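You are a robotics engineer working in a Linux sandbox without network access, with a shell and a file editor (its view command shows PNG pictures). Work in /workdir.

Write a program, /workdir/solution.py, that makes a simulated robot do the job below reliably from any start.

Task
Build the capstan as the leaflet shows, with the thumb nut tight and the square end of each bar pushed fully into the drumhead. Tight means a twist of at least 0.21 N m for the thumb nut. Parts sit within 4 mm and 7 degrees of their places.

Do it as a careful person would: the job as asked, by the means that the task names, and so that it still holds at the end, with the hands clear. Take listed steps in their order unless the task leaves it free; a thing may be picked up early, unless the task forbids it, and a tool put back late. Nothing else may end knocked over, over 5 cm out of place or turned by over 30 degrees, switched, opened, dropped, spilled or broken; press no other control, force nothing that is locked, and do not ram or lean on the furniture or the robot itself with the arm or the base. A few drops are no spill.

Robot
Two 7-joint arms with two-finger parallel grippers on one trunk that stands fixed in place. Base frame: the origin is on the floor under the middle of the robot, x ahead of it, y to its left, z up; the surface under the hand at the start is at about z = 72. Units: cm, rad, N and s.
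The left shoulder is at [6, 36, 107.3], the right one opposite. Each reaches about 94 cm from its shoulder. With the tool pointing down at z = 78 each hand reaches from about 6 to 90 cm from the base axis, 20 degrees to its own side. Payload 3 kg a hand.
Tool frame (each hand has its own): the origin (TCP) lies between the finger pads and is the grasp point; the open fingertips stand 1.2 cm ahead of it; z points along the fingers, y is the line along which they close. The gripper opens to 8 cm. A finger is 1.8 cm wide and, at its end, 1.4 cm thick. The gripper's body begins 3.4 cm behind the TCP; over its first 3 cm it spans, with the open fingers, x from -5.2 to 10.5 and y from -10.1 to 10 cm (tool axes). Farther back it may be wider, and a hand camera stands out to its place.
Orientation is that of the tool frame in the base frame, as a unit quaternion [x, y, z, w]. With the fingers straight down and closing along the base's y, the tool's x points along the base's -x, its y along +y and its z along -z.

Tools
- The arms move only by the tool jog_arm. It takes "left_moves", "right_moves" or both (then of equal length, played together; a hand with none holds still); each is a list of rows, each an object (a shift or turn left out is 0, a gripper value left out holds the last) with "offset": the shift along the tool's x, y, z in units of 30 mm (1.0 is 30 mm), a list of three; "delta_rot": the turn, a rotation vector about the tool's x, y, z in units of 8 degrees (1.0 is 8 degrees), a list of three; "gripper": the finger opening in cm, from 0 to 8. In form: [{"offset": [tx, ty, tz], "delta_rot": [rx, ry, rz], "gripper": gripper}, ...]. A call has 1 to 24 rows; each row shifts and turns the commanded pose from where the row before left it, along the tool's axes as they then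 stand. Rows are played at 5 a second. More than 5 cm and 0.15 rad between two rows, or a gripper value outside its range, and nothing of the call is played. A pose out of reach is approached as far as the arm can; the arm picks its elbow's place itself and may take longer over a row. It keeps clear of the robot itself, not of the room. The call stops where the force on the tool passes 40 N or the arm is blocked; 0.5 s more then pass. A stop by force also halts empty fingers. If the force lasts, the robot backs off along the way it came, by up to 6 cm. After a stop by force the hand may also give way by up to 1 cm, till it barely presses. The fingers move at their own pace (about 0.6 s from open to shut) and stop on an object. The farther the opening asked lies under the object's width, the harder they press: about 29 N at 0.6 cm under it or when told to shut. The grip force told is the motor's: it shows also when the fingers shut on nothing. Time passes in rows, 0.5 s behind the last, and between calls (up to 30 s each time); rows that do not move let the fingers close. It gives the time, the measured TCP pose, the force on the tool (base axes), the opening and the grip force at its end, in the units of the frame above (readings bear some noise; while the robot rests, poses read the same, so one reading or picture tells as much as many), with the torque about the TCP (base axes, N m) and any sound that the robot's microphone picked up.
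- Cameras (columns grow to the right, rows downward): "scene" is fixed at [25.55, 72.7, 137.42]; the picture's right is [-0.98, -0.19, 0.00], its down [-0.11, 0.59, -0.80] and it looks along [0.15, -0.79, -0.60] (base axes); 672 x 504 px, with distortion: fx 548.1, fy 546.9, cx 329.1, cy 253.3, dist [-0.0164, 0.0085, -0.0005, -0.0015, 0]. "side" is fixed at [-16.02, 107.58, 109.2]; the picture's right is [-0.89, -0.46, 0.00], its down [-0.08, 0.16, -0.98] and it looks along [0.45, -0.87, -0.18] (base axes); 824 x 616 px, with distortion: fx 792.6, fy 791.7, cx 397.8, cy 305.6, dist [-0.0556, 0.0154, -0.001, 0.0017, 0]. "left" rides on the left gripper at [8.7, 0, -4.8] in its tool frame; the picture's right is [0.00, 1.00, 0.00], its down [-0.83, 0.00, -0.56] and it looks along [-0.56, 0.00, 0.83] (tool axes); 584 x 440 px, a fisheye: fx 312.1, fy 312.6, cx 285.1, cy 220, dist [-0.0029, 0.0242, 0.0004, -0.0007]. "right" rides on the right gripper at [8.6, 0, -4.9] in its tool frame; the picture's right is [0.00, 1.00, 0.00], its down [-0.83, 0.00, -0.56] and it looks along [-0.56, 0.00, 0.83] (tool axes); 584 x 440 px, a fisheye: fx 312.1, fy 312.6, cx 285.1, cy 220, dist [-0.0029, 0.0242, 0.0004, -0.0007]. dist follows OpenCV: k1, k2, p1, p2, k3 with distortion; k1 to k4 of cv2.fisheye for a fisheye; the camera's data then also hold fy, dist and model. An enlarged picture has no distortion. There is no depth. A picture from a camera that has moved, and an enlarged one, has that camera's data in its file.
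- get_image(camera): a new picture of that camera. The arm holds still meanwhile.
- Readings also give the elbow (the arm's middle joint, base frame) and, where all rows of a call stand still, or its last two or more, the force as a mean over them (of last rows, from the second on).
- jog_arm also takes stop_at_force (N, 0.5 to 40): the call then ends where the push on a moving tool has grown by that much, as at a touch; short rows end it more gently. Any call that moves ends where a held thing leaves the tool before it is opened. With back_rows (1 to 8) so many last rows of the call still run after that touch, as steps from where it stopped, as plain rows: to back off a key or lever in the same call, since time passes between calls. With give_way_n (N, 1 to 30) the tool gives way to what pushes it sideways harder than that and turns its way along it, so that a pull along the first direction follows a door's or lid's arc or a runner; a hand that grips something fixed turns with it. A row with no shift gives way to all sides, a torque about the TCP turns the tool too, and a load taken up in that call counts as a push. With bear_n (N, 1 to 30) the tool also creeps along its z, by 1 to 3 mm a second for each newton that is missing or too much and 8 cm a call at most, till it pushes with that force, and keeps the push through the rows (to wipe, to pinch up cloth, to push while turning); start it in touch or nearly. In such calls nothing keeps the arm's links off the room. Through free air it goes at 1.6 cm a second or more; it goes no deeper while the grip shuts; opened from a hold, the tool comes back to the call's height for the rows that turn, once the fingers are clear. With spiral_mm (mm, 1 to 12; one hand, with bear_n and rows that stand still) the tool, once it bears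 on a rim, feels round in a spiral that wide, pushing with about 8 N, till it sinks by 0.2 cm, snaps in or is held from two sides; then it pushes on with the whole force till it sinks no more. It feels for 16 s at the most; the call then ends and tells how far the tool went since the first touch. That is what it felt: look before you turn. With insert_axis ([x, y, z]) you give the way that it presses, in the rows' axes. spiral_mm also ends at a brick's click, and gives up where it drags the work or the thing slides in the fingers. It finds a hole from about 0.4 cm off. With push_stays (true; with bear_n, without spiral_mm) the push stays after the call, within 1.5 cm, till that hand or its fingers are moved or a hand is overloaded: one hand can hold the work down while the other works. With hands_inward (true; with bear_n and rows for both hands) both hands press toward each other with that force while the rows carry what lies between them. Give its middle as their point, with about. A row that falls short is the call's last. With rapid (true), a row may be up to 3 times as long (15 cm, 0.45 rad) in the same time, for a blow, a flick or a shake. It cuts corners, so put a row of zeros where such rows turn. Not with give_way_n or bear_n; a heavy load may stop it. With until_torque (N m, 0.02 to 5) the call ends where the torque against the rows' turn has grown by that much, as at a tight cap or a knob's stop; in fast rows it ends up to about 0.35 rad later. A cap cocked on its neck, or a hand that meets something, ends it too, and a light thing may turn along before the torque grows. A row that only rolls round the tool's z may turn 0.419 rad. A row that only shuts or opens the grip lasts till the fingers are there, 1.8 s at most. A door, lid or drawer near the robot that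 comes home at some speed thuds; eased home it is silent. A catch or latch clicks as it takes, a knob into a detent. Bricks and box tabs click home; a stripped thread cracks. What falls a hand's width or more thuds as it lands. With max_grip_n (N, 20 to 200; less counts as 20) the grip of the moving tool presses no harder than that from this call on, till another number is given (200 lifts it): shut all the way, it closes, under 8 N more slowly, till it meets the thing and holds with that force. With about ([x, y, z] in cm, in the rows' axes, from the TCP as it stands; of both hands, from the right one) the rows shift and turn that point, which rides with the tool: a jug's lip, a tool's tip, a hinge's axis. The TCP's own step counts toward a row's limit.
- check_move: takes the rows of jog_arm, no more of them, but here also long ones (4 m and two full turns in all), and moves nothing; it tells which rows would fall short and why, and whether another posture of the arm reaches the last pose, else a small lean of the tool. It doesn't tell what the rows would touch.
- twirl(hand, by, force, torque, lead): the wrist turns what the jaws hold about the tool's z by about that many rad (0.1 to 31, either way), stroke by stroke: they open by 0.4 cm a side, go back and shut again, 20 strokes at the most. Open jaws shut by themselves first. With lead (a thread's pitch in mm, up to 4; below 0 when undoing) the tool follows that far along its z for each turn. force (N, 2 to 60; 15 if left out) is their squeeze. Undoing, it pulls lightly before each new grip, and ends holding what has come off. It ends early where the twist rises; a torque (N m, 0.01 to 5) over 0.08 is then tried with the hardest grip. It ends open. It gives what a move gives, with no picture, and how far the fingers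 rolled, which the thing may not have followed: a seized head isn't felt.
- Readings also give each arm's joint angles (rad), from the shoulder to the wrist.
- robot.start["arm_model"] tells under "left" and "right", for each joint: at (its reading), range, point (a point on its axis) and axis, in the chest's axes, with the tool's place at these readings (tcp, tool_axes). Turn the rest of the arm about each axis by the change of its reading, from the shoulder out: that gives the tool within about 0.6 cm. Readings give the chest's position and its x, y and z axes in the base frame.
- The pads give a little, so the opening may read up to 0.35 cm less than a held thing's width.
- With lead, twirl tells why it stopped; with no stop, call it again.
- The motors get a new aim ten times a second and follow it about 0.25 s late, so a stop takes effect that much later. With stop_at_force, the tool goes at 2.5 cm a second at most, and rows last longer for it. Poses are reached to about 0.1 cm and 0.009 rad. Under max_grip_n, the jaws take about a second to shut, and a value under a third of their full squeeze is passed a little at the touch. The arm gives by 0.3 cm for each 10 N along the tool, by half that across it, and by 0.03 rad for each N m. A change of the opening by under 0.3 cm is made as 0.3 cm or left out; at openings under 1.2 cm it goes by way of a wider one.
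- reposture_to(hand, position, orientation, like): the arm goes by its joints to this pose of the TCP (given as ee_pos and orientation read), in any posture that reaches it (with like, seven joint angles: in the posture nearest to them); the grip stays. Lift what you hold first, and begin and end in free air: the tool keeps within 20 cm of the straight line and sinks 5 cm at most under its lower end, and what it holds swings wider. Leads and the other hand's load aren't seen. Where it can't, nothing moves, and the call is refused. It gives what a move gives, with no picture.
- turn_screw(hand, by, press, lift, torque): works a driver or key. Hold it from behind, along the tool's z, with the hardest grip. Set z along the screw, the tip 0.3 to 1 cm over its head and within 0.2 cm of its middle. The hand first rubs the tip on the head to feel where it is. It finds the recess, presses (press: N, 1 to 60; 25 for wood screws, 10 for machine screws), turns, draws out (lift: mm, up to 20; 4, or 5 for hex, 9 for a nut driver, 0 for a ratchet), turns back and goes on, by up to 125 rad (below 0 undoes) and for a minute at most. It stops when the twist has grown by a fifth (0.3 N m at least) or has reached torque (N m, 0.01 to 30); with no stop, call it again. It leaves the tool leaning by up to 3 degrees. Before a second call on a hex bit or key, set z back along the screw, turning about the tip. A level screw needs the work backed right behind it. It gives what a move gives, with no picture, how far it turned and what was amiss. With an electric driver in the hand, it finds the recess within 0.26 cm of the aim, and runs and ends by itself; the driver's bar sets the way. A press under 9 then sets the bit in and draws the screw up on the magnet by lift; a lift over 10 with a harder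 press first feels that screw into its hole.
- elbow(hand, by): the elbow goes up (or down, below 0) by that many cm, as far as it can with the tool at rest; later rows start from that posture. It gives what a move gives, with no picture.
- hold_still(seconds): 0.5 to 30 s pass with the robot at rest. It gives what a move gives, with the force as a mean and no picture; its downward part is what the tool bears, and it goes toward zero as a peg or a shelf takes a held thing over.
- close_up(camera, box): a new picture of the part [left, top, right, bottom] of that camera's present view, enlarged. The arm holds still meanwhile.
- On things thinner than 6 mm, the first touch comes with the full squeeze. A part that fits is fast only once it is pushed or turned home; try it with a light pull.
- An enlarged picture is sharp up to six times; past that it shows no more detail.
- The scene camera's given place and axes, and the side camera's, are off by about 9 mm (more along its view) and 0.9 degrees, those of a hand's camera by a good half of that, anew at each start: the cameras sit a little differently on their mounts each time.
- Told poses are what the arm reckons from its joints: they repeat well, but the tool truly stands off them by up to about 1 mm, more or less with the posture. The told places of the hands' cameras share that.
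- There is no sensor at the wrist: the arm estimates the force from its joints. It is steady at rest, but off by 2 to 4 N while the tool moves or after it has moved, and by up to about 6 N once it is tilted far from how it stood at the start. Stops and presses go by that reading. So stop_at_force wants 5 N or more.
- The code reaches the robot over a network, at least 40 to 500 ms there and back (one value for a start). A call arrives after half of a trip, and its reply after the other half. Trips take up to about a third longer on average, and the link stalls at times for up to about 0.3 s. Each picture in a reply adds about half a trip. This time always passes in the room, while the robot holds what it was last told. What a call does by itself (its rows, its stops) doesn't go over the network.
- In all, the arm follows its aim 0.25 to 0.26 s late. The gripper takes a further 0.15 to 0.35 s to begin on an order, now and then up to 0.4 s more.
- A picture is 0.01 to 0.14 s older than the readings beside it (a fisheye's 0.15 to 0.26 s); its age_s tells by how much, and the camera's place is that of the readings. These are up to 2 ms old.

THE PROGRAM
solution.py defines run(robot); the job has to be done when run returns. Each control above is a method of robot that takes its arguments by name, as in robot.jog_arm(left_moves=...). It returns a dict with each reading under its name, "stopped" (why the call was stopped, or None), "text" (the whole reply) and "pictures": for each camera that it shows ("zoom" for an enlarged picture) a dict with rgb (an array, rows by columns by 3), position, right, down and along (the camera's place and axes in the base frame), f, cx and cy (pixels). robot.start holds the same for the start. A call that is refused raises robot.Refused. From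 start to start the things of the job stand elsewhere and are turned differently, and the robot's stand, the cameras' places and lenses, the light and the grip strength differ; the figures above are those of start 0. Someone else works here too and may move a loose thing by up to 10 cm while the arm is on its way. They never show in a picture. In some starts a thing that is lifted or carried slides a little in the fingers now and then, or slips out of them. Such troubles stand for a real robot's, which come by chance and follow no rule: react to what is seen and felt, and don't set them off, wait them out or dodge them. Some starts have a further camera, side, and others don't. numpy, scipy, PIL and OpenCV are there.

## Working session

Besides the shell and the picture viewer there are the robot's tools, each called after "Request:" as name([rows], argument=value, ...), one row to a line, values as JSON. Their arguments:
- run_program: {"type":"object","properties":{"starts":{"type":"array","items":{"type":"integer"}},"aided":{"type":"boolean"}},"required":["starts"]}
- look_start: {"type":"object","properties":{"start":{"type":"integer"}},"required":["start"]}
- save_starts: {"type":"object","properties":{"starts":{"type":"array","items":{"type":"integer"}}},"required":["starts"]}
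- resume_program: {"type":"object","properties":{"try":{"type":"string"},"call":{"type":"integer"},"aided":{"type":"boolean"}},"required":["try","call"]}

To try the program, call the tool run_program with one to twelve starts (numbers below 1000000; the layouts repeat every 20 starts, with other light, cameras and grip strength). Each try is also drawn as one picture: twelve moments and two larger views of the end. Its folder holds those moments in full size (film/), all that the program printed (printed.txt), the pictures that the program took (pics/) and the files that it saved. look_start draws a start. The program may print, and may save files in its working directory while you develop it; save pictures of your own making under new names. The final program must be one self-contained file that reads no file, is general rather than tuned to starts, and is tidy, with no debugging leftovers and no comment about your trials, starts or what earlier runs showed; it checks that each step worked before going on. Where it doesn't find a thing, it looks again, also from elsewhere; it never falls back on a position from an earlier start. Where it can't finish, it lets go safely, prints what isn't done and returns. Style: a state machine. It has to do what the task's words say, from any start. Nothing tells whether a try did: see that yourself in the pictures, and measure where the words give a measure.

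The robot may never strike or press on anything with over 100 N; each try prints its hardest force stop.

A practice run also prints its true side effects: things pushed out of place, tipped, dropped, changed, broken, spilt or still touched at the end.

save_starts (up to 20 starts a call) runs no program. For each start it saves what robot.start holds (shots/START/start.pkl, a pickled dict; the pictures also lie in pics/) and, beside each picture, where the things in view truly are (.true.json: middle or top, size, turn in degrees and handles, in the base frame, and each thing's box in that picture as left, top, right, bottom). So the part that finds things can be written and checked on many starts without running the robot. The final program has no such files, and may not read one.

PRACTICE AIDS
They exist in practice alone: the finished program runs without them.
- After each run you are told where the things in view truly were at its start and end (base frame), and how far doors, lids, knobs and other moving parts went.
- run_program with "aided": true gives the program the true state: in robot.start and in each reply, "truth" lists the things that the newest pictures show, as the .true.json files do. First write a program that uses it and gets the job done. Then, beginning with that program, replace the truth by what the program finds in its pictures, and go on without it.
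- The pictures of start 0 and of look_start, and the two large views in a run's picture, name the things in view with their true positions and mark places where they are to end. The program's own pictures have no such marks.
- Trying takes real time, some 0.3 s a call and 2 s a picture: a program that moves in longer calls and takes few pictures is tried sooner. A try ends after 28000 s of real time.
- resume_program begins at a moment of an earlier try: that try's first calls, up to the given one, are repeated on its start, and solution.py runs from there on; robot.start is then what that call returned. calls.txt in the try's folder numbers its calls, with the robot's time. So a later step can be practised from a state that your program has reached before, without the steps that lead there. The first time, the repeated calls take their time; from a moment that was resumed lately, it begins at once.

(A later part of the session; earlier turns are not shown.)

```bash
cd /workdir; ls; ls dev src; md5sum solution.py dev/final_046.py; cat dev/build.sh; cat src/e_hand.py
```

```text
dev
m1.png
m2.png
m3.png
m_scene.png
pics
runs
shots
solution.py
src
start0
dev:
D0left.pkl
D0right.pkl
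barcases.pkl
base0.py
build.sh
case.py
drops.py
dv.py
e_hand_old.py
final_046.py
g_job_old.py
h_job_old2.py
holds.py
hooks.py
kin.py
mont.py
noop.py
res.py
res94.py
resume.txt
shapefit.py
skip.py
slips.py
src_031
src_032
src_036
src_042
src_044
strokes.py
sub.py
t1.py
t10.py
t11.py
t12.py
t13.py
t14.py
t15.py
t16.py
t17.py
t18.py
t19.py
t2.py
t20.py
t21.py
t22.py
t23.py
t24.py
t25.py
t26.py
t27.py
t28.py
t29.py
t3.py
t30.py
t31.py
t32.py
t33.py
t34.py
t35.py
t36.py
t37.py
t38.py
t39.py
t4.py
t40.py
t41.py
t42.py
t43.py
t44.py
t45.py
t46.py
t47.py
t5.py
t50.py
t51.py
t52.py
t53.py
t54.py
t55.py
t56.py
t57.py
t58.py
t6.py
t7.py
t8.py
t9.py
torque_test.py
torque_test2.py
x1.py
x2.py
x3.py
xnut.py

src:
a_geometry.py
b_fit.py
c_parts.py
d_search.py
e_hand.py
f_bench.py
g_grips.py
h_job.py
38669633bd1efcdc7c89590c5a3063bf  solution.py
acaa59400053c86aa511c5dd8f30cc20  dev/final_046.py
#!/bin/sh
# usage: build.sh [extra files]
cd /workdir; cat src/[a-y]_*.py "$@" > solution.py; python3 -c "import ast;ast.parse(open('/workdir/solution.py').read())"; wc -l solution.py


# ----------------------------------------------------------------------------
# The arms and hands
# ----------------------------------------------------------------------------

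DOWN = np.diag([-1.0, 1.0, -1.0, 1.0])
OUT_OF_REACH = 1000.0
FREE_LEVEL = MAT_LEVEL + 15.0

# Lengths of a row (cm): among the things on the bench, and above them.
CAREFUL, BRISK = 1.0, 4.5


class Trouble(Exception):
    """A step did not go as planned."""


def stance(position, yaw, tilt=0.0):
    """A tool pose with the fingers down; its camera stands out opposite to yaw and rises with tilt."""
    return pose(position) @ turn(Z, yaw) @ turn(Y, tilt) @ DOWN


def yaw_of(tool):
    return heading(tool[:3, 1]) - 90


class Arm:
    """The joints of one arm: what it can reach, and in which posture."""

    def __init__(self, start, side):
        model = start["arm_model"][side]
        self.sign = 1 if side == "left" else -1
        self.zero, self.points, self.axes = (np.array(model[key], float) for key in ("at", "point", "axis"))
        self.limits = np.array(model["range"]).T + [[0.1], [-0.1]]
        self.home = pose(model["tcp"], np.array(model["tool_axes"]).T)
        self.chest = pose(start["chest position"], np.array(start["chest axes"]).T)
        self.shoulder = carry(self.chest, self.points[0])

    def chain(self, joints):
        """The tool's pose, and a point on each joint's axis with that axis."""
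        link, points, axes = self.chest, [], []
        for point, axis, angle in zip(self.points, self.axes, joints - self.zero):
            points.append(carry(link, point))
            axes.append(link[:3, :3] @ axis)
            rotation = cv2.Rodrigues(axis * angle)[0]
            link = link @ pose(point - rotation @ point, rotation)
        return link @ self.home, np.array(points), np.array(axes)

    def bearing(self, point):
        return heading(point - self.shoulder)

    def stretch(self, tool):
        """The least distance from shoulder to wrist for a tool pose; the straight arm has 71.9."""
        x, y, z = carry(inverse(tool), self.shoulder)
        return np.hypot(np.hypot(x, y) - 8.8, z + 20.7)

    def posture(self, tool, near=None):
        """Joint angles for a tool pose, with the elbow upright or else leaning inward; None if there are none."""
        if not 21.8 < self.stretch(tool) < 71.0:
            return None

        def misses(joints, weight):
            there = self.chain(joints)[0]
            turned = cv2.Rodrigues(there[:3, :3] @ tool[:3, :3].T)[0].ravel()
            return np.r_[(there - tool)[:3, 3], 30 * turned, weight * joints[2]]

        def slopes(joints, weight):
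            there, points, axes = self.chain(joints)
            return np.vstack([np.cross(axes, there[:3, 3] - points).T, 30 * axes.T, weight * np.eye(7)[2]])

        bearing = self.bearing(tool[:3, 3])
        roll = wrap(self.sign * (yaw_of(tool) - bearing) + 23) - 23
        joints = np.clip(np.radians([-self.sign * bearing, 15, 0, 115, 0, 45, roll]) if near is None else near, *self.limits)
        for weight in (1.0, 0.2):
            result = least_squares(misses, joints, slopes, self.limits, ftol=1e-4, max_nfev=40, args=(weight,))
            joints = result.x
            if np.linalg.norm(result.fun[:6]) < 0.1:
                return joints
        return None

    def strain(self, tool, obstacles=()):
        """Near 0 for an easy pose; grows as the arm straightens, folds up or leans."""
        joints = self.posture(tool)
        if joints is None:
            return OUT_OF_REACH
        _, points, _ = self.chain(joints)
        wrist = points[5]
        by_a_base = wrist[2] < self.shoulder[2] and np.hypot(*(np.abs(wrist) - np.abs(self.shoulder))[:2]) < 24
        if by_a_base or wrist[0] < 14 or wrist[2] < MAT_LEVEL + 11 or clearance(Body(WRIST, pose(wrist)), obstacles) < 1:
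            return OUT_OF_REACH
        across = unit(np.cross(points[1] - points[3], wrist - points[3]))
        stretch = self.stretch(tool)
        return np.exp((stretch - 68.0) / 2) + np.exp((22.0 - stretch) / 2) + 2 * across[2] ** 2


class Hand:
    """One arm with its gripper, its camera and the part that it holds."""

    def __init__(self, robot, readings, side):
        self.robot, self.readings, self.side = robot, readings, side
        self.arm = Arm(robot.start, side)
        self.aim = self.pose
        self.lens = View(robot.start["pictures"][side])
        self.mount = inverse(self.pose) @ self.lens.pose
        self.corner = stance((34, 36 * self.arm.sign, 106), 0)
        self.white = self.load = self.grip = None
        self.doubt = 0.0

    def reading(self, name):
        return np.array(self.readings[f"{self.side}_{name}"], float)

    @property
    def pose(self):
        return pose(self.reading("ee_pos"), Rotation.from_quat(self.reading("orientation")).as_matrix())

    @property
    def opening(self):
        return float(self.reading("grip_width"))

    @property
    def fingers(self):
        return Body(finger_shape(round(max(self.opening, 0.1), 1)), self.pose)

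    @property
    def held(self):
        """The part in the fingers, in the base frame; load has it in the tool frame."""
        return Body(self.load.shape, self.pose @ self.load.pose)

    def reluctance(self, tool):
        """Grows near the corner in which the other hand waits, and when this hand has just failed."""
        waiting = self.corner[:2, 3] * (1, -1) + (0, 6 * self.arm.sign)
        gap = np.linalg.norm(carry(tool, [0 * Z, -12 * Z, -24 * Z])[:, :2] - waiting, axis=1).min()
        return self.doubt + np.exp((18 - gap) / 3) if gap > 14 else OUT_OF_REACH

    def room(self, tool, opening, obstacles):
        """The least gap that the gripper and its camera would leave at a pose."""
        return min(clearance(Body(finger_shape(round(opening, 1)) + PALM, tool), obstacles),
                   clearance(Body([CAMERA], tool @ self.mount), obstacles))

    def lowest(self, tool, opening=None):
        """The height of the lowest point of the gripper at a pose: with its load, or else empty at an opening."""
        fingers = self.fingers.shape if opening is None else finger_shape(round(opening, 1))
        points = [carry(self.mount, CAMERA.points), *(solid.points for solid in fingers + PALM)]
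        if self.load and opening is None:
            points.append(self.load.points)
        return carry(tool, np.concatenate(points))[:, 2].min()

    def call(self, control, **arguments):
        """Use a control that moves this hand; tells why it stopped early, if it did."""
        try:
            reply = getattr(self.robot, control)(**arguments)
        except self.robot.Refused as refusal:
            return f"refused: {refusal}"
        self.readings.update(reply)
        self.aim = self.pose
        if self.load and self.opening < self.grip.width - 0.35:
            self.load = None
            raise Trouble(f"the part has slipped out of the {self.side} hand")
        return reply["stopped"]

    def path(self, goals, step):
        """Poses from the present aim through the goals, no further apart than one row may be."""
        poses = [self.aim]
        for goal in goals:
            start = poses[-1]
            way = untwist(inverse(start) @ goal)
            count = np.ceil(max(np.linalg.norm(way[:3]) / step, np.linalg.norm(way[3:]) / min(0.14, step / 10), 1e-3))
            poses += [start @ twist(way * share) for share in np.arange(1, count + 1) / count]
        return poses

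    def play(self, poses, opening=None, **options):
        """Lead the tool through the poses; tells why it stopped early, if it did."""
        steps = [untwist(inverse(a) @ b) for a, b in zip(poses, poses[1:])]
        rows = [{"offset": (s[:3] / 3).tolist(), "delta_rot": (np.degrees(s[3:]) / 8).tolist()} for s in steps]
        if opening is not None:
            rows[0]["gripper"] = float(min(opening, 8.0))
        stopped = None
        for first in range(0, len(rows), 24):
            stopped = stopped or self.call("jog_arm", **{f"{self.side}_moves": rows[first:first + 24]}, **options)
        miss = untwist(inverse(poses[-1]) @ self.pose)
        if not stopped and "bear_n" not in options and np.linalg.norm(miss[:3]) < 0.6:
            self.aim = poses[-1] @ twist(0.25 * miss)
        return stopped

    def arrive(self, goal, stopped):
        if stopped:
            raise Trouble(f"the {self.side} hand was stopped: {stopped}")
        if np.linalg.norm((self.pose - goal)[:3, 3]) > 1.0 or turn_between(self.pose, goal) > 4:
            raise Trouble(f"the {self.side} hand falls short of its goal")

    def go(self, *goals, step=CAREFUL, opening=None):
        """Move in straight lines, by step in each row."""
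        poses = self.path(goals, step)
        self.arrive(goals[-1], self.play(poses + poses[-1:], opening))

    def swing(self, goal, floor, splits=4, near=None):
        """Move by the joints into a chosen posture, in stages wherever the hand would sag under floor."""
        start, end = self.reading("joint angles"), self.arm.posture(goal, near)
        if end is None:
            raise Trouble(f"the {self.side} hand cannot reach its goal")
        passed = [self.arm.chain(joints)[0] for joints in np.linspace(start, end, 11)]
        if not splits or min(map(self.lowest, passed)) > floor:
            stopped = self.call("reposture_to", hand=self.side, position=goal[:3, 3].tolist(),
                                orientation=Rotation.from_matrix(goal[:3, :3]).as_quat().tolist(), like=end.tolist())
            if not str(stopped).startswith("refused"):
                return self.arrive(goal, stopped)
            if not splits or turn_between(self.aim, goal) < 45:
                return self.go(goal, step=BRISK / 2)
        halfway = stance((self.aim + goal)[:3, 3] / 2, yaw_of(passed[5]))
        self.swing(self.over(halfway, floor + 2), floor, splits - 1, (start + end) / 2)
        self.swing(goal, floor, splits - 1, end)

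    def over(self, tool, level):
        """The pose raised till all that hangs from the arm is above level, and kept well within reach."""
        raised = shift(z=max(0.0, level - self.lowest(tool))) @ tool
        outward = unit((raised[:3, 3] - self.arm.shoulder) * (1, 1, 0))
        stretch = self.arm.stretch(raised)
        return pose(outward * (np.clip(stretch, 23.5, 69.5) - stretch)) @ raised

    def travel(self, goal, opening=None):
        """Rise above all that stands on the bench, go across and come down to the goal."""
        start, end = self.over(self.aim, FREE_LEVEL), self.over(goal, FREE_LEVEL)
        if turn_between(start, end) < 20 and np.linalg.norm((end - start)[:3, 3]) < 12:
            self.go(start, end, step=BRISK, opening=opening)
        else:
            if not np.allclose(start, self.aim, atol=0.2) or abs((opening or self.opening) - self.opening) > 0.4:
                self.go(start, step=BRISK, opening=opening)
            self.swing(end, FREE_LEVEL - 1.3)
        if not np.allclose(end, goal, atol=0.2):
            self.go(goal)

    def feel(self, goal, force, step=0.5):
        """Move until the goal is reached or the push has grown by force; true at a touch."""
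        return bool(self.play(self.path([goal], step), stop_at_force=force))

    def set_fingers(self, opening):
        self.play([self.aim] * 3, opening)

    def park(self):
        if np.linalg.norm((self.pose - self.corner)[:3, 3]) > 2:
            self.travel(self.corner)

    def camera_stance(self, point, yaw, tilt, distance):
        """The tool pose from which the camera has the point in its middle at that distance."""
        tool = stance((0, 0, 0), yaw, tilt)
        return pose(point - carry(tool @ self.mount, distance * Z)) @ tool

    def look(self, points=None):
        """A picture from the hand's camera, enlarged to just show the points if there are any."""
        if points is None:
            picture = self.robot.get_image(camera=self.side)["pictures"][self.side]
        else:
            pixels = self.lens.lens(carry(inverse(self.pose @ self.mount), points))
            size = np.array([self.lens.width, self.lens.height]) - 1
            low, high = np.clip(pixels.min(0), 0, size), np.clip(pixels.max(0), 0, size)
            half = np.clip(np.max(high - low) / 2 + 8, 40, size / 2)
            middle = np.clip((low + high) / 2, half, size - half)
            window = [int(value) for value in (*(middle - half), *(middle + half))]
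            picture = self.robot.close_up(camera=self.side, box=window)["pictures"]["zoom"]
        view = View(picture)
        view.tool, view.fingers = self.pose, self.fingers
        view.pose = view.tool @ self.mount
        if self.white is None:
            self.white = mat_hue(view)
        view.white = self.white
        return view
```

```bash
cd /workdir; cat src/h_job.py
```

```text
# ----------------------------------------------------------------------------
# The job
# ----------------------------------------------------------------------------

class State(Enum):
    FIND_BARREL = auto()
    CALIBRATE = auto()
    SURVEY = auto()
    SEARCH = auto()
    CHOOSE = auto()
    MEASURE = auto()
    PLAN = auto()
    NUDGE = auto()
    GRASP = auto()
    CARRY = auto()
    SET_DOWN = auto()
    SEAT_WHELP = auto()
    SEAT_DRUMHEAD = auto()
    START_NUT = auto()
    TIGHTEN_NUT = auto()
    PUSH_BAR = auto()
    CHECK = auto()
    INSPECT = auto()
    RECOVER = auto()
    GIVE_UP = auto()
    FINISH = auto()


FITTING_STATES = {WHELPS: State.SEAT_WHELP, DRUMHEADS: State.SEAT_DRUMHEAD, NUTS: State.START_NUT, BARS: State.PUSH_BAR}

# Where the wide pictures are taken from: ahead of and beside the mat's middle, and the tilt.
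LOOKOUTS = ((0, 0, 25), (-8, -6, 25), (6, 6, 10), (-8, 6, 10), (6, -6, 25))

# How a part may have slid between the fingers, in the tool frame.
SLIDES = [shift(x, 0, z) @ turn(Y, pitch) for x, z, pitch in (
    (0.5, 0, 0), (-0.5, 0, 0), (0, 0.4, 0), (0, 0.8, 0), (0, 0, 8), (0, 0, -8), (0, 0.3, 16), (0, 0.3, -16))]

# Where a bar is offered to its hole, beside and above the hole's measured middle.
HOLE_TRIES = ((0, 0.06), (0, -0.1), (0, 0.24), (0, 0.42), (0, -0.27), (0.2, 0.06), (-0.2, 0.06), (0.2, 0.24), (-0.2, -0.1))

# The twists (N m) with which the nut is tried and driven home, and the pitch of its thread.
TRIAL_TORQUE, FIRM_TORQUE, NUT_PITCH = 0.24, 0.4, 0.125

WORTH_A_MOVE = 3.0
MOST_TROUBLES, MOST_SEARCHES, MOST_MOVES, MOST_STROKES = 12, 8, 16, 24


class Job:
    """The state machine; each state is the method of its name and returns the next state."""

    def __init__(self, robot):
        readings = dict(robot.start)
        self.hands = [Hand(robot, readings, side) for side in ("left", "right")]
        self.hand = self.hands[0]
        self.bench = self.place = self.part = self.take = self.rest = self.nut_level = None
        self.views, self.letdowns, self.retreat = [], [], []
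        self.troubles = self.overviews = self.searches = self.moves = 0

    def run(self, state=State.FIND_BARREL):
        while state is not None:
            try:
                state = getattr(self, state.name.lower())()
            except Trouble as trouble:
                print(f"{state.name}: {trouble}")
                self.troubles += 1
                state = State.RECOVER if self.troubles < MOST_TROUBLES else State.GIVE_UP

    # ---- moving and looking ----

    def use(self, hand):
        """Make a hand the working one, and park the other."""
        if hand is not self.hand:
            self.hand.park()
            self.hand = hand
        next(other for other in self.hands if other is not hand).park()
        return hand

    def overview(self, x, y):
        """A wide picture from each hand; each new call takes them from somewhere else."""
        ahead, aside, tilt = LOOKOUTS[self.overviews % len(LOOKOUTS)]
        self.overviews += 1
        for hand in sorted(self.hands, key=lambda hand: hand.arm.sign * hand.pose[1, 3]):
            where = (x + ahead, y + aside + 19 * hand.arm.sign)
            lookout = stance((*where, MAT_LEVEL), 0) if hand.load else stance((*where, 106), 0, tilt)
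            hand.travel(hand.over(lookout, FREE_LEVEL), opening=None if hand.load else 8)
        return [hand.look() for hand in self.hands]

    def look_at(self, point, swerve, radius):
        """An enlarged picture of a point, if may be from swerve degrees beside the arm's own direction."""
        hand = self.hand
        yaw = hand.arm.bearing(point) + swerve * hand.arm.sign
        around = point + np.r_[1.5 * np.eye(3)[:2], -1.5 * np.eye(3)[:2], [0 * Z]]

        def drawback(more, tilt):
            tool = hand.camera_stance(point, yaw + more, tilt, 24)
            eye = carry(tool @ hand.mount, 0 * Z)
            hidden = self.bench.hidden(around, eye)
            repeated = sum(angle_between(eye - point, view.eye - point) < 25 for view in self.views)
            strain = hand.arm.strain(tool) if hand.room(tool, 8, [self.bench.easel]) > 0.9 else OUT_OF_REACH
            return abs(more) / 30 + abs(tilt + 8) / 30 + 4 * strain + hand.reluctance(tool) + 8 * hidden + 3 * repeated, tool

        _, tool = min((drawback(more, tilt) for tilt in (-8, 8, 25) for more in (0, 20, -20, 40, -40, 80, -80, 130, -130)),
                      key=lambda item: item[0])
        hand.travel(tool, opening=8)
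        self.views.append(hand.look(point + radius * np.r_[np.eye(3), -np.eye(3)]))

    def sight_load(self):
        """Measure how the part sits in the fingers."""
        hand = self.hand
        part = hand.held
        view = hand.look(np.r_[part.points + 0.8, part.points - 0.8])
        around = [view.fingers, *self.bench.things(), *self.bench.surround]
        as_taken = [inverse(hand.load.pose @ hand.grip.tool)] if len(self.place.turns) == 1 else []
        if refit([view], part, around, (0.15, 0.12, 0.15, 0.5, 2, 0.7), as_taken + SLIDES, view.tool) < 0.25:
            raise Trouble("the part is not seen in the fingers")
        hand.load.pose = inverse(view.tool) @ part.pose
        return view

    def sight_barrel(self):
        """Measure where the barrel stands, as the working hand sees it."""
        hand, bench = self.hand, self.bench
        view = hand.look(bench.barrel.points)
        if not bench.track_barrel([view], [view.fingers, *([hand.held] if hand.load else [])], 0.5):
            raise Trouble("the barrel is no longer where it was")
        return view

    # ---- getting to know the bench ----

    def find_barrel(self):
        views = self.overview(54, 0)
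        mat = find_mat(views)
        barrel = search_barrel(views, mat, [])
        self.bench = Bench(barrel, mat)
        self.overviews = 0
        return State.CALIBRATE

    def calibrate(self):
        """Find how each camera truly sits on its hand, from pictures all round the barrel."""
        barrel = self.bench.barrel
        for hand in self.hands[::-1]:
            self.use(hand)
            point = barrel.position + 3 * Z
            views = []
            for yaw, tilt in ((80, -8), (80, 25), (0, 25), (0, -8), (-80, -8), (-80, 25), (-160, 20), (-160, 0)):
                tool = hand.camera_stance(point, hand.arm.bearing(point) + yaw * hand.arm.sign, tilt, 25)
                if hand.arm.strain(tool) < 1.5 and len(views) < 6:
                    hand.travel(tool)
                    views.append(hand.look(barrel.points))
            if calibrate_camera(hand, views, barrel) < 0.6:
                self.bench = None
                raise Trouble(f"the pictures from the {hand.side} hand do not agree")
        return State.SURVEY

    def survey(self):
        """Look over the bench for the barrel and the loose parts."""
        bench = self.bench
        views = self.overview(*bench.mat.middle[:2])
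        if self.place is None:
            bench.mat = find_mat(views)
        bench.follow_barrel(views)
        bench.take_stock(views)
        return State.CHOOSE

    def search(self):
        """Look round the capstan for a part that is missing."""
        bench = self.bench
        kind, places = bench.next_step()
        point = bench.barrel.position + 3 * Z
        self.use(sorted(self.hands, key=lambda hand: hand.arm.stretch(stance(point, 0)))[self.searches // 4 % 2])
        self.views = []
        for swerve in (75, 0, -80, -160):
            if len(bench.loose[kind]) < len(places):
                self.look_at(point, swerve, 16)
                bench.note_parts(kind, self.views[-1:])
        return State.CHOOSE

    # ---- taking a part ----

    def choose(self):
        """Pick the next place of the leaflet, a part for it and the hand that looks at that part."""
        bench = self.bench
        kind, places = bench.next_step()
        if not places:
            return State.FINISH
        parts = bench.loose[kind]
        if len(parts) < len(places) and self.searches < (2 if parts else MOST_SEARCHES):
            self.searches += 1
            return State.SURVEY if self.searches % 2 else State.SEARCH
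        if not parts:
            return State.GIVE_UP
        grip = FITTING_GRIPS[kind][0]
        puts = np.array([[fitting_strain(hand, bench, place, grip) for place in places] for hand in self.hands])
        takes = np.array([[np.exp(hand.arm.stretch(stance(part.middle, 0)) / 8 - 8) + hand.reluctance(stance(part.middle, 0))
                           for part in parts] for hand in self.hands])
        costs = np.minimum(puts[:, :, None], 2 * WORTH_A_MOVE) + takes[:, None, :]
        doubts = [sum(np.linalg.norm(part.middle - point) < 2.5 for point in self.letdowns) for part in parts]
        pairs = zip(*linear_sum_assignment(costs.min(0) + 10 * np.array(doubts)))
        row, column = min(pairs, key=lambda pair: 100 * doubts[pair[1]] + np.linalg.norm(
            parts[pair[1]].middle - bench.barrel.position))
        self.place, self.part = places[row], parts[column]
        self.use(self.hands[np.argmin(takes[:, column])])
        return State.MEASURE

    def measure(self):
        """Find the chosen part's pose from two sides."""
        bench, part, kind = self.bench, self.part, self.place.kind
        others, point = bench.things(but=part), part.middle
        first = -25 * (sum(np.linalg.norm(point - letdown) < 2.5 for letdown in self.letdowns) % 3)
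        self.views = []
        self.look_at(point, first, kind.radius + 2.5)
        if not guess_poses(self.views, kind, kind.rests, part, bench.built()):
            return self.forget_part()
        self.look_at(point, first + 75, kind.radius + 2.5)
        share, found = locate(self.views, kind, part, bench.built(), others + bench.surround)
        if share < kind.enough:
            return self.forget_part()
        part.pose, part.shape = found.pose, found.shape
        bench.loose[kind] = [body for body in bench.loose[kind]
                             if body is part or np.linalg.norm((body.middle - part.middle)[:2]) > 1.5]
        if kind is BARS:
            part.pose = max((part.pose @ turn(X, roll) for roll in range(0, 360, 90)), key=lambda place: place[2, 2])
        if kind is DRUMHEADS:
            part.pose = part.pose @ turn(Z, hole_yaw(self.views, part, others)[0])
        return State.PLAN

    def forget_part(self):
        """The part isn't where it was thought to be, so others may have moved too."""
        self.letdowns.append(self.part.middle)
        self.bench.loose[self.place.kind].remove(self.part)
        return State.CHOOSE

    def plan(self):
        """Take the part so that it can be fitted, or else so that it can be set down better, or else push it clear."""
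        bench, part = self.bench, self.part
        others = bench.things(but=part)
        take, self.rest = best_fitting(self.hands, bench, self.place, part, others), None
        if take is None or take.cost > WORTH_A_MOVE + 2 * self.moves:
            take, self.rest = best_move(self.hands, bench, self.place, part, others) or (take, None)
        self.take = take or best_nudge(self.hands, bench, part, others)
        if self.take is None or self.moves > MOST_MOVES:
            self.letdowns.append(part.middle)
            raise Trouble(f"the {self.place.kind.name} cannot be taken as it lies")
        self.use(self.take.hand)
        return State.GRASP if take else State.NUDGE

    def reach_in(self):
        """Come over the part, measure it once more from there and feel down to it.

        The tool's pose counts as a failure until the caller strikes it off.
        """
        hand, bench, part, kind = self.hand, self.bench, self.part, self.place.kind
        grip, way_out = self.take.grip, self.take.exit
        tool = part.pose @ grip.tool
        bench.failures.append(tool)
        lift = pose(HOVER * upward(tool))
        entry = pose(way_out if way_out.any() else 1.3 * Z) @ lift @ tool
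        hand.travel(entry, opening=grip.opening + (0 if way_out.any() else 2.1))
        self.retreat = [entry]
        if way_out.any():
            hand.go(lift @ tool)
        view = hand.look(part.points)
        around = [view.fingers, *bench.things(but=part), *bench.surround]
        fit([view, *self.views], part, around, (0.2, 0.2, 0.2, 2, 2, 2), 0.4)
        share = fit([view], part, around, (0.08, 0.08, 0.03, 0.1, 0.1, 0.1), 0.2)
        if share < 0.5 * kind.enough and grip.width and not bench.is_on_stud(part):
            raise Trouble(f"the {kind.name} is no longer where it was")
        tool = part.pose @ grip.tool
        self.retreat = [lift @ tool, entry]
        hand.go(lift @ tool, opening=grip.opening if grip.width else 0)
        if hand.feel(tool, 10):
            if np.linalg.norm((hand.pose - tool)[:3, 3]) > 0.35:
                raise Trouble("the fingers met something")
            hand.go(pose(0.08 * upward(tool)) @ hand.aim)

    def nudge(self):
        """Push the part along the mat with the shut fingers."""
        hand, stroke = self.hand, self.take.stroke
        self.moves += 1
        self.reach_in()
        start = hand.aim
        self.retreat.insert(0, start)
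        hand.feel(pose(stroke) @ start, 9)
        pushed = (hand.pose - start)[:3, 3] * (1, 1, 0)
        if np.linalg.norm(pushed) > 1.5:
            self.bench.failures.pop()
        self.part.pose = pose(0.9 * pushed) @ self.part.pose
        self.back_off()
        return State.MEASURE

    def grasp(self):
        """Shut the fingers on the part and lift it out."""
        hand, bench, part, kind, grip = self.hand, self.bench, self.part, self.place.kind, self.take.grip
        self.reach_in()
        load, lift = Body(kind.shape, inverse(hand.pose) @ part.pose), pose(HOVER * upward(hand.aim))
        hand.set_fingers(0)
        if abs(hand.opening - grip.width) > 0.3:
            raise Trouble(f"the fingers missed the {kind.name}")
        if bench.is_on_stud(part):
            self.unscrew_nut()
        hand.load, hand.grip = load, grip
        del self.retreat[0]
        bench.failures.pop()
        bench.remove(kind, part)
        if kind is BARS and clearance(part, bench.built()) < -0.2:
            hand.go(part.pose @ shift(HOLE_DEPTH + 0.5) @ grip.tool, step=0.4)
        hand.go(lift @ hand.aim, pose(self.take.exit) @ lift @ hand.aim)
        self.retreat = []
        return State.CARRY if self.rest is None else State.SET_DOWN

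    def unscrew_nut(self):
        """Take off a nut that sits on the stud without being tight."""
        hand = self.hand
        for _ in range(4):
            if "come off" in str(hand.call("twirl", hand=hand.side, by=-20, force=25, lead=-10 * NUT_PITCH)):
                return
        raise Trouble("the thumb nut does not come off")

    # ---- putting it in its place ----

    def tool_for(self, offset):
        """The tool pose that has the held part at an offset from its place."""
        hand, seat = self.hand, self.bench.seat(self.place)
        return seat @ offset @ turn(Z, easiest_turn(hand, seat, self.place, hand.load.pose)) @ inverse(hand.load.pose)

    def gap(self):
        """Where the held part is, in the frame of its place."""
        return carry(inverse(self.bench.seat(self.place)), self.hand.held.position)

    def approach(self, *offsets):
        """Bring the held part through the offsets from its place; the last is where to back out to."""
        tools = [self.tool_for(offset) for offset in offsets]
        self.hand.go(*tools)
        self.retreat = tools[-1:]

    def insert(self, goal):
        """Press the held part down to the goal; where it catches, feel round for the opening."""
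        hand = self.hand
        hand.feel(self.tool_for(goal), 10, 0.2)
        if self.gap()[2] > 0.25:
            wiggle = [hand.held.pose @ turn(Z, yaw) @ inverse(hand.load.pose) for yaw in (0, 1.5, 3, 1.5, 0, -1.5, -3, -1.5, 0)]
            hand.play(wiggle, bear_n=12)
        if self.gap()[2] > 0.25:
            hand.feel(self.tool_for(goal), 14, 0.2)
        if self.gap()[2] > 0.25:
            hand.play([hand.aim] * 3, bear_n=12, spiral_mm=3, insert_axis=(-hand.pose[2, :3]).tolist())
        if self.gap()[2] > 0.25:
            raise Trouble(f"the {self.place.kind.name} does not go in")

    def let_go(self, spare):
        hand = self.hand
        hand.load, self.retreat = None, []
        hand.set_fingers(hand.opening + spare)
        hand.go(hand.aim @ shift(z=-2.5))

    def carry(self):
        """Bring the part to where its place is in view, and see that it still sits well enough in the fingers."""
        hand, kind = self.hand, self.place.kind
        lookouts = {WHELPS: [shift(1.0)], DRUMHEADS: [shift()], NUTS: [shift()],
                    BARS: [shift(HOLE_DEPTH + 1.0, aside) for aside in (2.2, -2.2)]}[kind]
        lookout = min((self.tool_for(offset) for offset in lookouts), key=hand.arm.stretch)
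        back = {DRUMHEADS: 7.0, NUTS: 3.0}.get(kind, 0.0)
        hand.travel(hand.over(pose(back * unit(lookout[:3, 0] * (-1, -1, 0))) @ lookout, FREE_LEVEL))
        self.views = [None if kind is BARS else self.sight_load(), self.sight_barrel()]
        self.rest = None
        return FITTING_STATES[kind] if self.sits_well() else State.SET_DOWN

    def sits_well(self):
        return sits_well(self.hand, self.bench, self.place, self.tool_for(UPRIGHT))

    def set_down(self):
        """Stand the held part on a free spot of the mat, to take it anew."""
        hand, bench, kind = self.hand, self.bench, self.place.kind
        self.moves += 1
        if self.rest is None:
            self.rest = best_rest(self.hands, hand, bench, self.place)
        bench.failures.append(self.rest @ inverse(hand.load.pose))
        hand.travel(shift(z=2) @ bench.failures[-1])
        bench.failures.pop()
        self.sight_load()
        tool = self.rest @ inverse(hand.load.pose)
        hand.go(shift(z=0.6) @ tool)
        hand.feel(tool, 6, 0.15)
        self.part, self.rest = hand.held, None
        self.part.pose = shift(z=MAT_LEVEL - self.part.points[:, 2].min()) @ self.part.pose
        bench.loose[kind].append(self.part)
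        self.let_go(1.4)
        return State.MEASURE

    def seat_whelp(self):
        self.hand.go(self.tool_for(shift(1.0, 0, 2.0)))
        self.sight_load()
        self.sight_barrel()
        self.approach(shift(0.3, 0, 1.8), shift(-0.02, 0, 1.6))
        self.insert(shift(-0.02))
        self.let_go(0.65)
        return State.CHECK

    def seat_drumhead(self):
        """The bar holes show how the hexagon inside is turned."""
        hand = self.hand
        turned, strength = hole_yaw(self.views[:1], hand.held, [])
        if strength < 0.02:
            raise Trouble("the bar holes of the drumhead are not seen")
        hand.load.pose = hand.load.pose @ turn(Z, turned)
        hand.go(self.tool_for(shift(z=5.5)))
        self.sight_load()
        self.approach(shift(z=4.4))
        self.insert(UPRIGHT)
        self.let_go(1.8)
        return State.CHECK

    def start_nut(self):
        """Set the nut lightly on the end of the stud."""
        self.hand.go(self.tool_for(shift(z=2.0)))
        self.sight_load()
        self.approach(shift(z=1.3))
        for _ in range(2):
            self.hand.feel(self.tool_for(UPRIGHT), 6, 0.15)
            if self.gap()[2] < 0.9:
                return State.TIGHTEN_NUT
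        raise Trouble("the thumb nut does not go onto the stud")

    def tighten_nut(self):
        """Run the nut down stroke by stroke. The reading of the twist wanders, so it must resist at once, three times over."""
        hand, level = self.hand, self.bench.seat(self.place)[2, 3]
        hand.load, self.retreat, self.nut_level = None, [], hand.held.position[2]
        for _ in range(MOST_STROKES):
            if self.wrench(150, FIRM_TORQUE) < np.inf or self.nut_level <= level:
                self.wrench(30, TRIAL_TORQUE)
                if all(self.wrench(30, TRIAL_TORQUE) < 5 for _ in range(3)):
                    self.wrench(30, FIRM_TORQUE)
                    self.place.tight = True
                    self.let_go(1.2)
                    return State.CHECK
        raise Trouble("the thumb nut does not come tight")

    def wrench(self, sweep, torque):
        """Turn the nut, then go back and grip it anew by its flats; tells after how many degrees it resisted the torque."""
        hand, seat, start = self.hand, self.bench.seat(self.place), self.hand.aim
        first = hand.arm.bearing(seat[:3, 3]) + 45
        angles = np.linspace(0, min(sweep, 150 - 30 * round(wrap(first - yaw_of(start)) / 30)), 21)
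        stopped = hand.play([seat @ shift(z=-NUT_PITCH * angle / 360) @ turn(Z, -angle) @ inverse(seat) @ start
                             for angle in angles], until_torque=torque)
        if stopped and "torque" not in stopped:
            raise Trouble(f"the {hand.side} hand was stopped: {stopped}")
        turned = wrap(yaw_of(start) - yaw_of(hand.pose))
        self.nut_level = max(seat[2, 3], self.nut_level - NUT_PITCH * turned / 360)
        hand.set_fingers(hand.grip.opening)
        regrip = stance((*seat[:2, 3], self.nut_level + hand.grip.tool[2, 3]), first + wrap(yaw_of(hand.pose) - first, 30))
        hand.go(regrip, step=BRISK)
        hand.set_fingers(0)
        if abs(hand.opening - hand.grip.width) > 0.3:
            raise Trouble("the thumb nut is no longer between the fingers")
        return turned if stopped else np.inf

    def push_bar(self):
        """Push the square end into its hole; where it butts against the rim, try a little higher or lower."""
        hand = self.hand
        self.bench.find_holes(self.views[1], [hand.held])
        self.approach(shift(HOLE_DEPTH + 1.1, 0, 3.0), shift(HOLE_DEPTH + 1.1, 0, 0.1))
        pitch = np.degrees(end_rise(self.sight_load(), hand.held) / BAR_LENGTH)
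        hand.load.pose = hand.load.pose @ shift(BAR_LENGTH) @ turn(Y, pitch) @ shift(-BAR_LENGTH)
        if not self.sits_well():
            return State.SET_DOWN
        for aside, up in HOLE_TRIES:
            hand.go(self.tool_for(shift(HOLE_DEPTH + 0.35, aside, up)), step=0.4)
            self.slide_in(6)
            for force in (9, 12):
                if 0.15 < self.gap()[0] < HOLE_DEPTH - 0.35:
                    self.slide_in(force)
            if self.gap()[0] < 0.45:
                self.let_go(1.0)
                return State.CHECK
        raise Trouble("the bar does not go in")

    def slide_in(self, force):
        """Push the bar toward the bottom of its hole for as long as that force gets it further."""
        hand, before = self.hand, np.inf
        while 0.1 < self.gap()[0] < before - 0.1:
            before = self.gap()[0]
            hand.feel(pose(-(before + 0.4) * self.bench.seat(self.place)[:3, 0]) @ hand.aim, force, 0.14)

    # ---- checking, and getting out of trouble ----

    def check(self):
        """See that the part stays in its place once it has been let go."""
        hand, bench, place = self.hand, self.bench, self.place
        hand.go(hand.aim @ shift(z=-3.0), opening=hand.opening + 3)
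        view = hand.look(np.r_[Body(place.kind.shape, bench.seat(place)).points, bench.barrel.points])
        place.filled = True
        if not bench.track_barrel([view], [view.fingers], 0.5) or not place.is_met_by(bench.occupant(place, [view]), bench):
            return State.INSPECT
        self.troubles = self.overviews = self.searches = self.moves = 0
        for each in self.hands:
            each.doubt = 0.0
        step_done = all(other.filled for other in bench.places if other.kind is place.kind)
        return State.INSPECT if step_done and place.kind in (WHELPS, BARS) else State.CHOOSE

    def inspect(self):
        """Look the capstan over from two sides; a part that isn't home is taken out and fitted again."""
        bench, kind = self.bench, self.place.kind
        point = bench.barrel.position + (9 if kind in (BARS, NUTS) else 6) * Z
        self.use(min(self.hands, key=lambda hand: hand.arm.stretch(stance(point, 0))))
        self.views = []
        for swerve in (55, -45):
            self.look_at(point, swerve, 13 if kind is BARS else 9)
        if not bench.track_barrel(self.views, [], 0.5):
            raise Trouble("the barrel is no longer where it was")
        if kind is BARS:
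            bench.find_holes(self.views[1], [])
        astray = []
        for place in bench.places:
            if place.kind is kind:
                part = bench.occupant(place, self.views)
                place.filled = place.is_met_by(part, bench)
                if part and not place.filled:
                    astray.append((place, part))
        found = [Body(kind.shape, bench.seat(place)) for place in bench.places if place.kind is kind and place.filled]
        bench.loose[kind] = [body for body in bench.loose[kind] if all(
            np.linalg.norm(body.middle - part.middle) > 2 for part in found + [part for _, part in astray])]
        for self.place, self.part in astray:
            bench.loose[kind].append(self.part)
        if astray:
            self.troubles += 1
            return State.PLAN if self.troubles < MOST_TROUBLES else State.GIVE_UP
        return State.CHOOSE

    def back_off(self):
        """Open the fingers if they hold nothing, and leave by the way that the hand came."""
        hand = self.hand
        retreat, self.retreat = self.retreat, []
        if hand.load is None and hand.opening > 0.3:
            hand.set_fingers(hand.opening + 1)
        if retreat:
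            hand.go(*retreat, step=CAREFUL / 2)
        elif hand.load is None and hand.lowest(hand.aim) < FREE_LEVEL - 2:
            hand.go(hand.aim @ shift(z=-2.0))

    def recover(self):
        """Back away and look where the barrel is; go on with the part if it is still held, or else take stock anew."""
        if self.bench is None:
            return State.FIND_BARREL
        if self.place is None:
            return State.SURVEY
        self.hand.doubt += 0.5
        self.back_off()
        if self.hand.load is None:
            self.survey()
            self.searches = 1
            return State.INSPECT
        if self.troubles > 1:
            self.bench.follow_barrel(self.overview(*self.bench.mat.middle[:2]))
            self.use(self.hand)
        self.rest = None
        return State.CARRY if self.troubles % 3 else State.SET_DOWN

    def lower_load(self):
        """Let the held part down where it is."""
        self.hand.feel(shift(z=TABLE_LEVEL - self.hand.lowest(self.hand.aim)) @ self.hand.aim, 8)
        self.let_go(1.4)

    def give_up(self):
        """Put down what is held and say what is left to do."""
        self.rest = None
        for step in (self.back_off, self.set_down, self.lower_load, self.back_off, self.finish):
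            try:
                if self.hand.load or step not in (self.set_down, self.lower_load):
                    step()
            except Trouble as trouble:
                print(f"GIVE_UP: {trouble}")
        places = self.bench.places if self.bench else leaflet_places()
        print("Not done:", ", ".join(place.name for place in places if not place.filled or place is self.place))
        return None

    def finish(self):
        self.hand.park()
        self.use(self.hand)
        return None


def run(robot):
    Job(robot).run()
```

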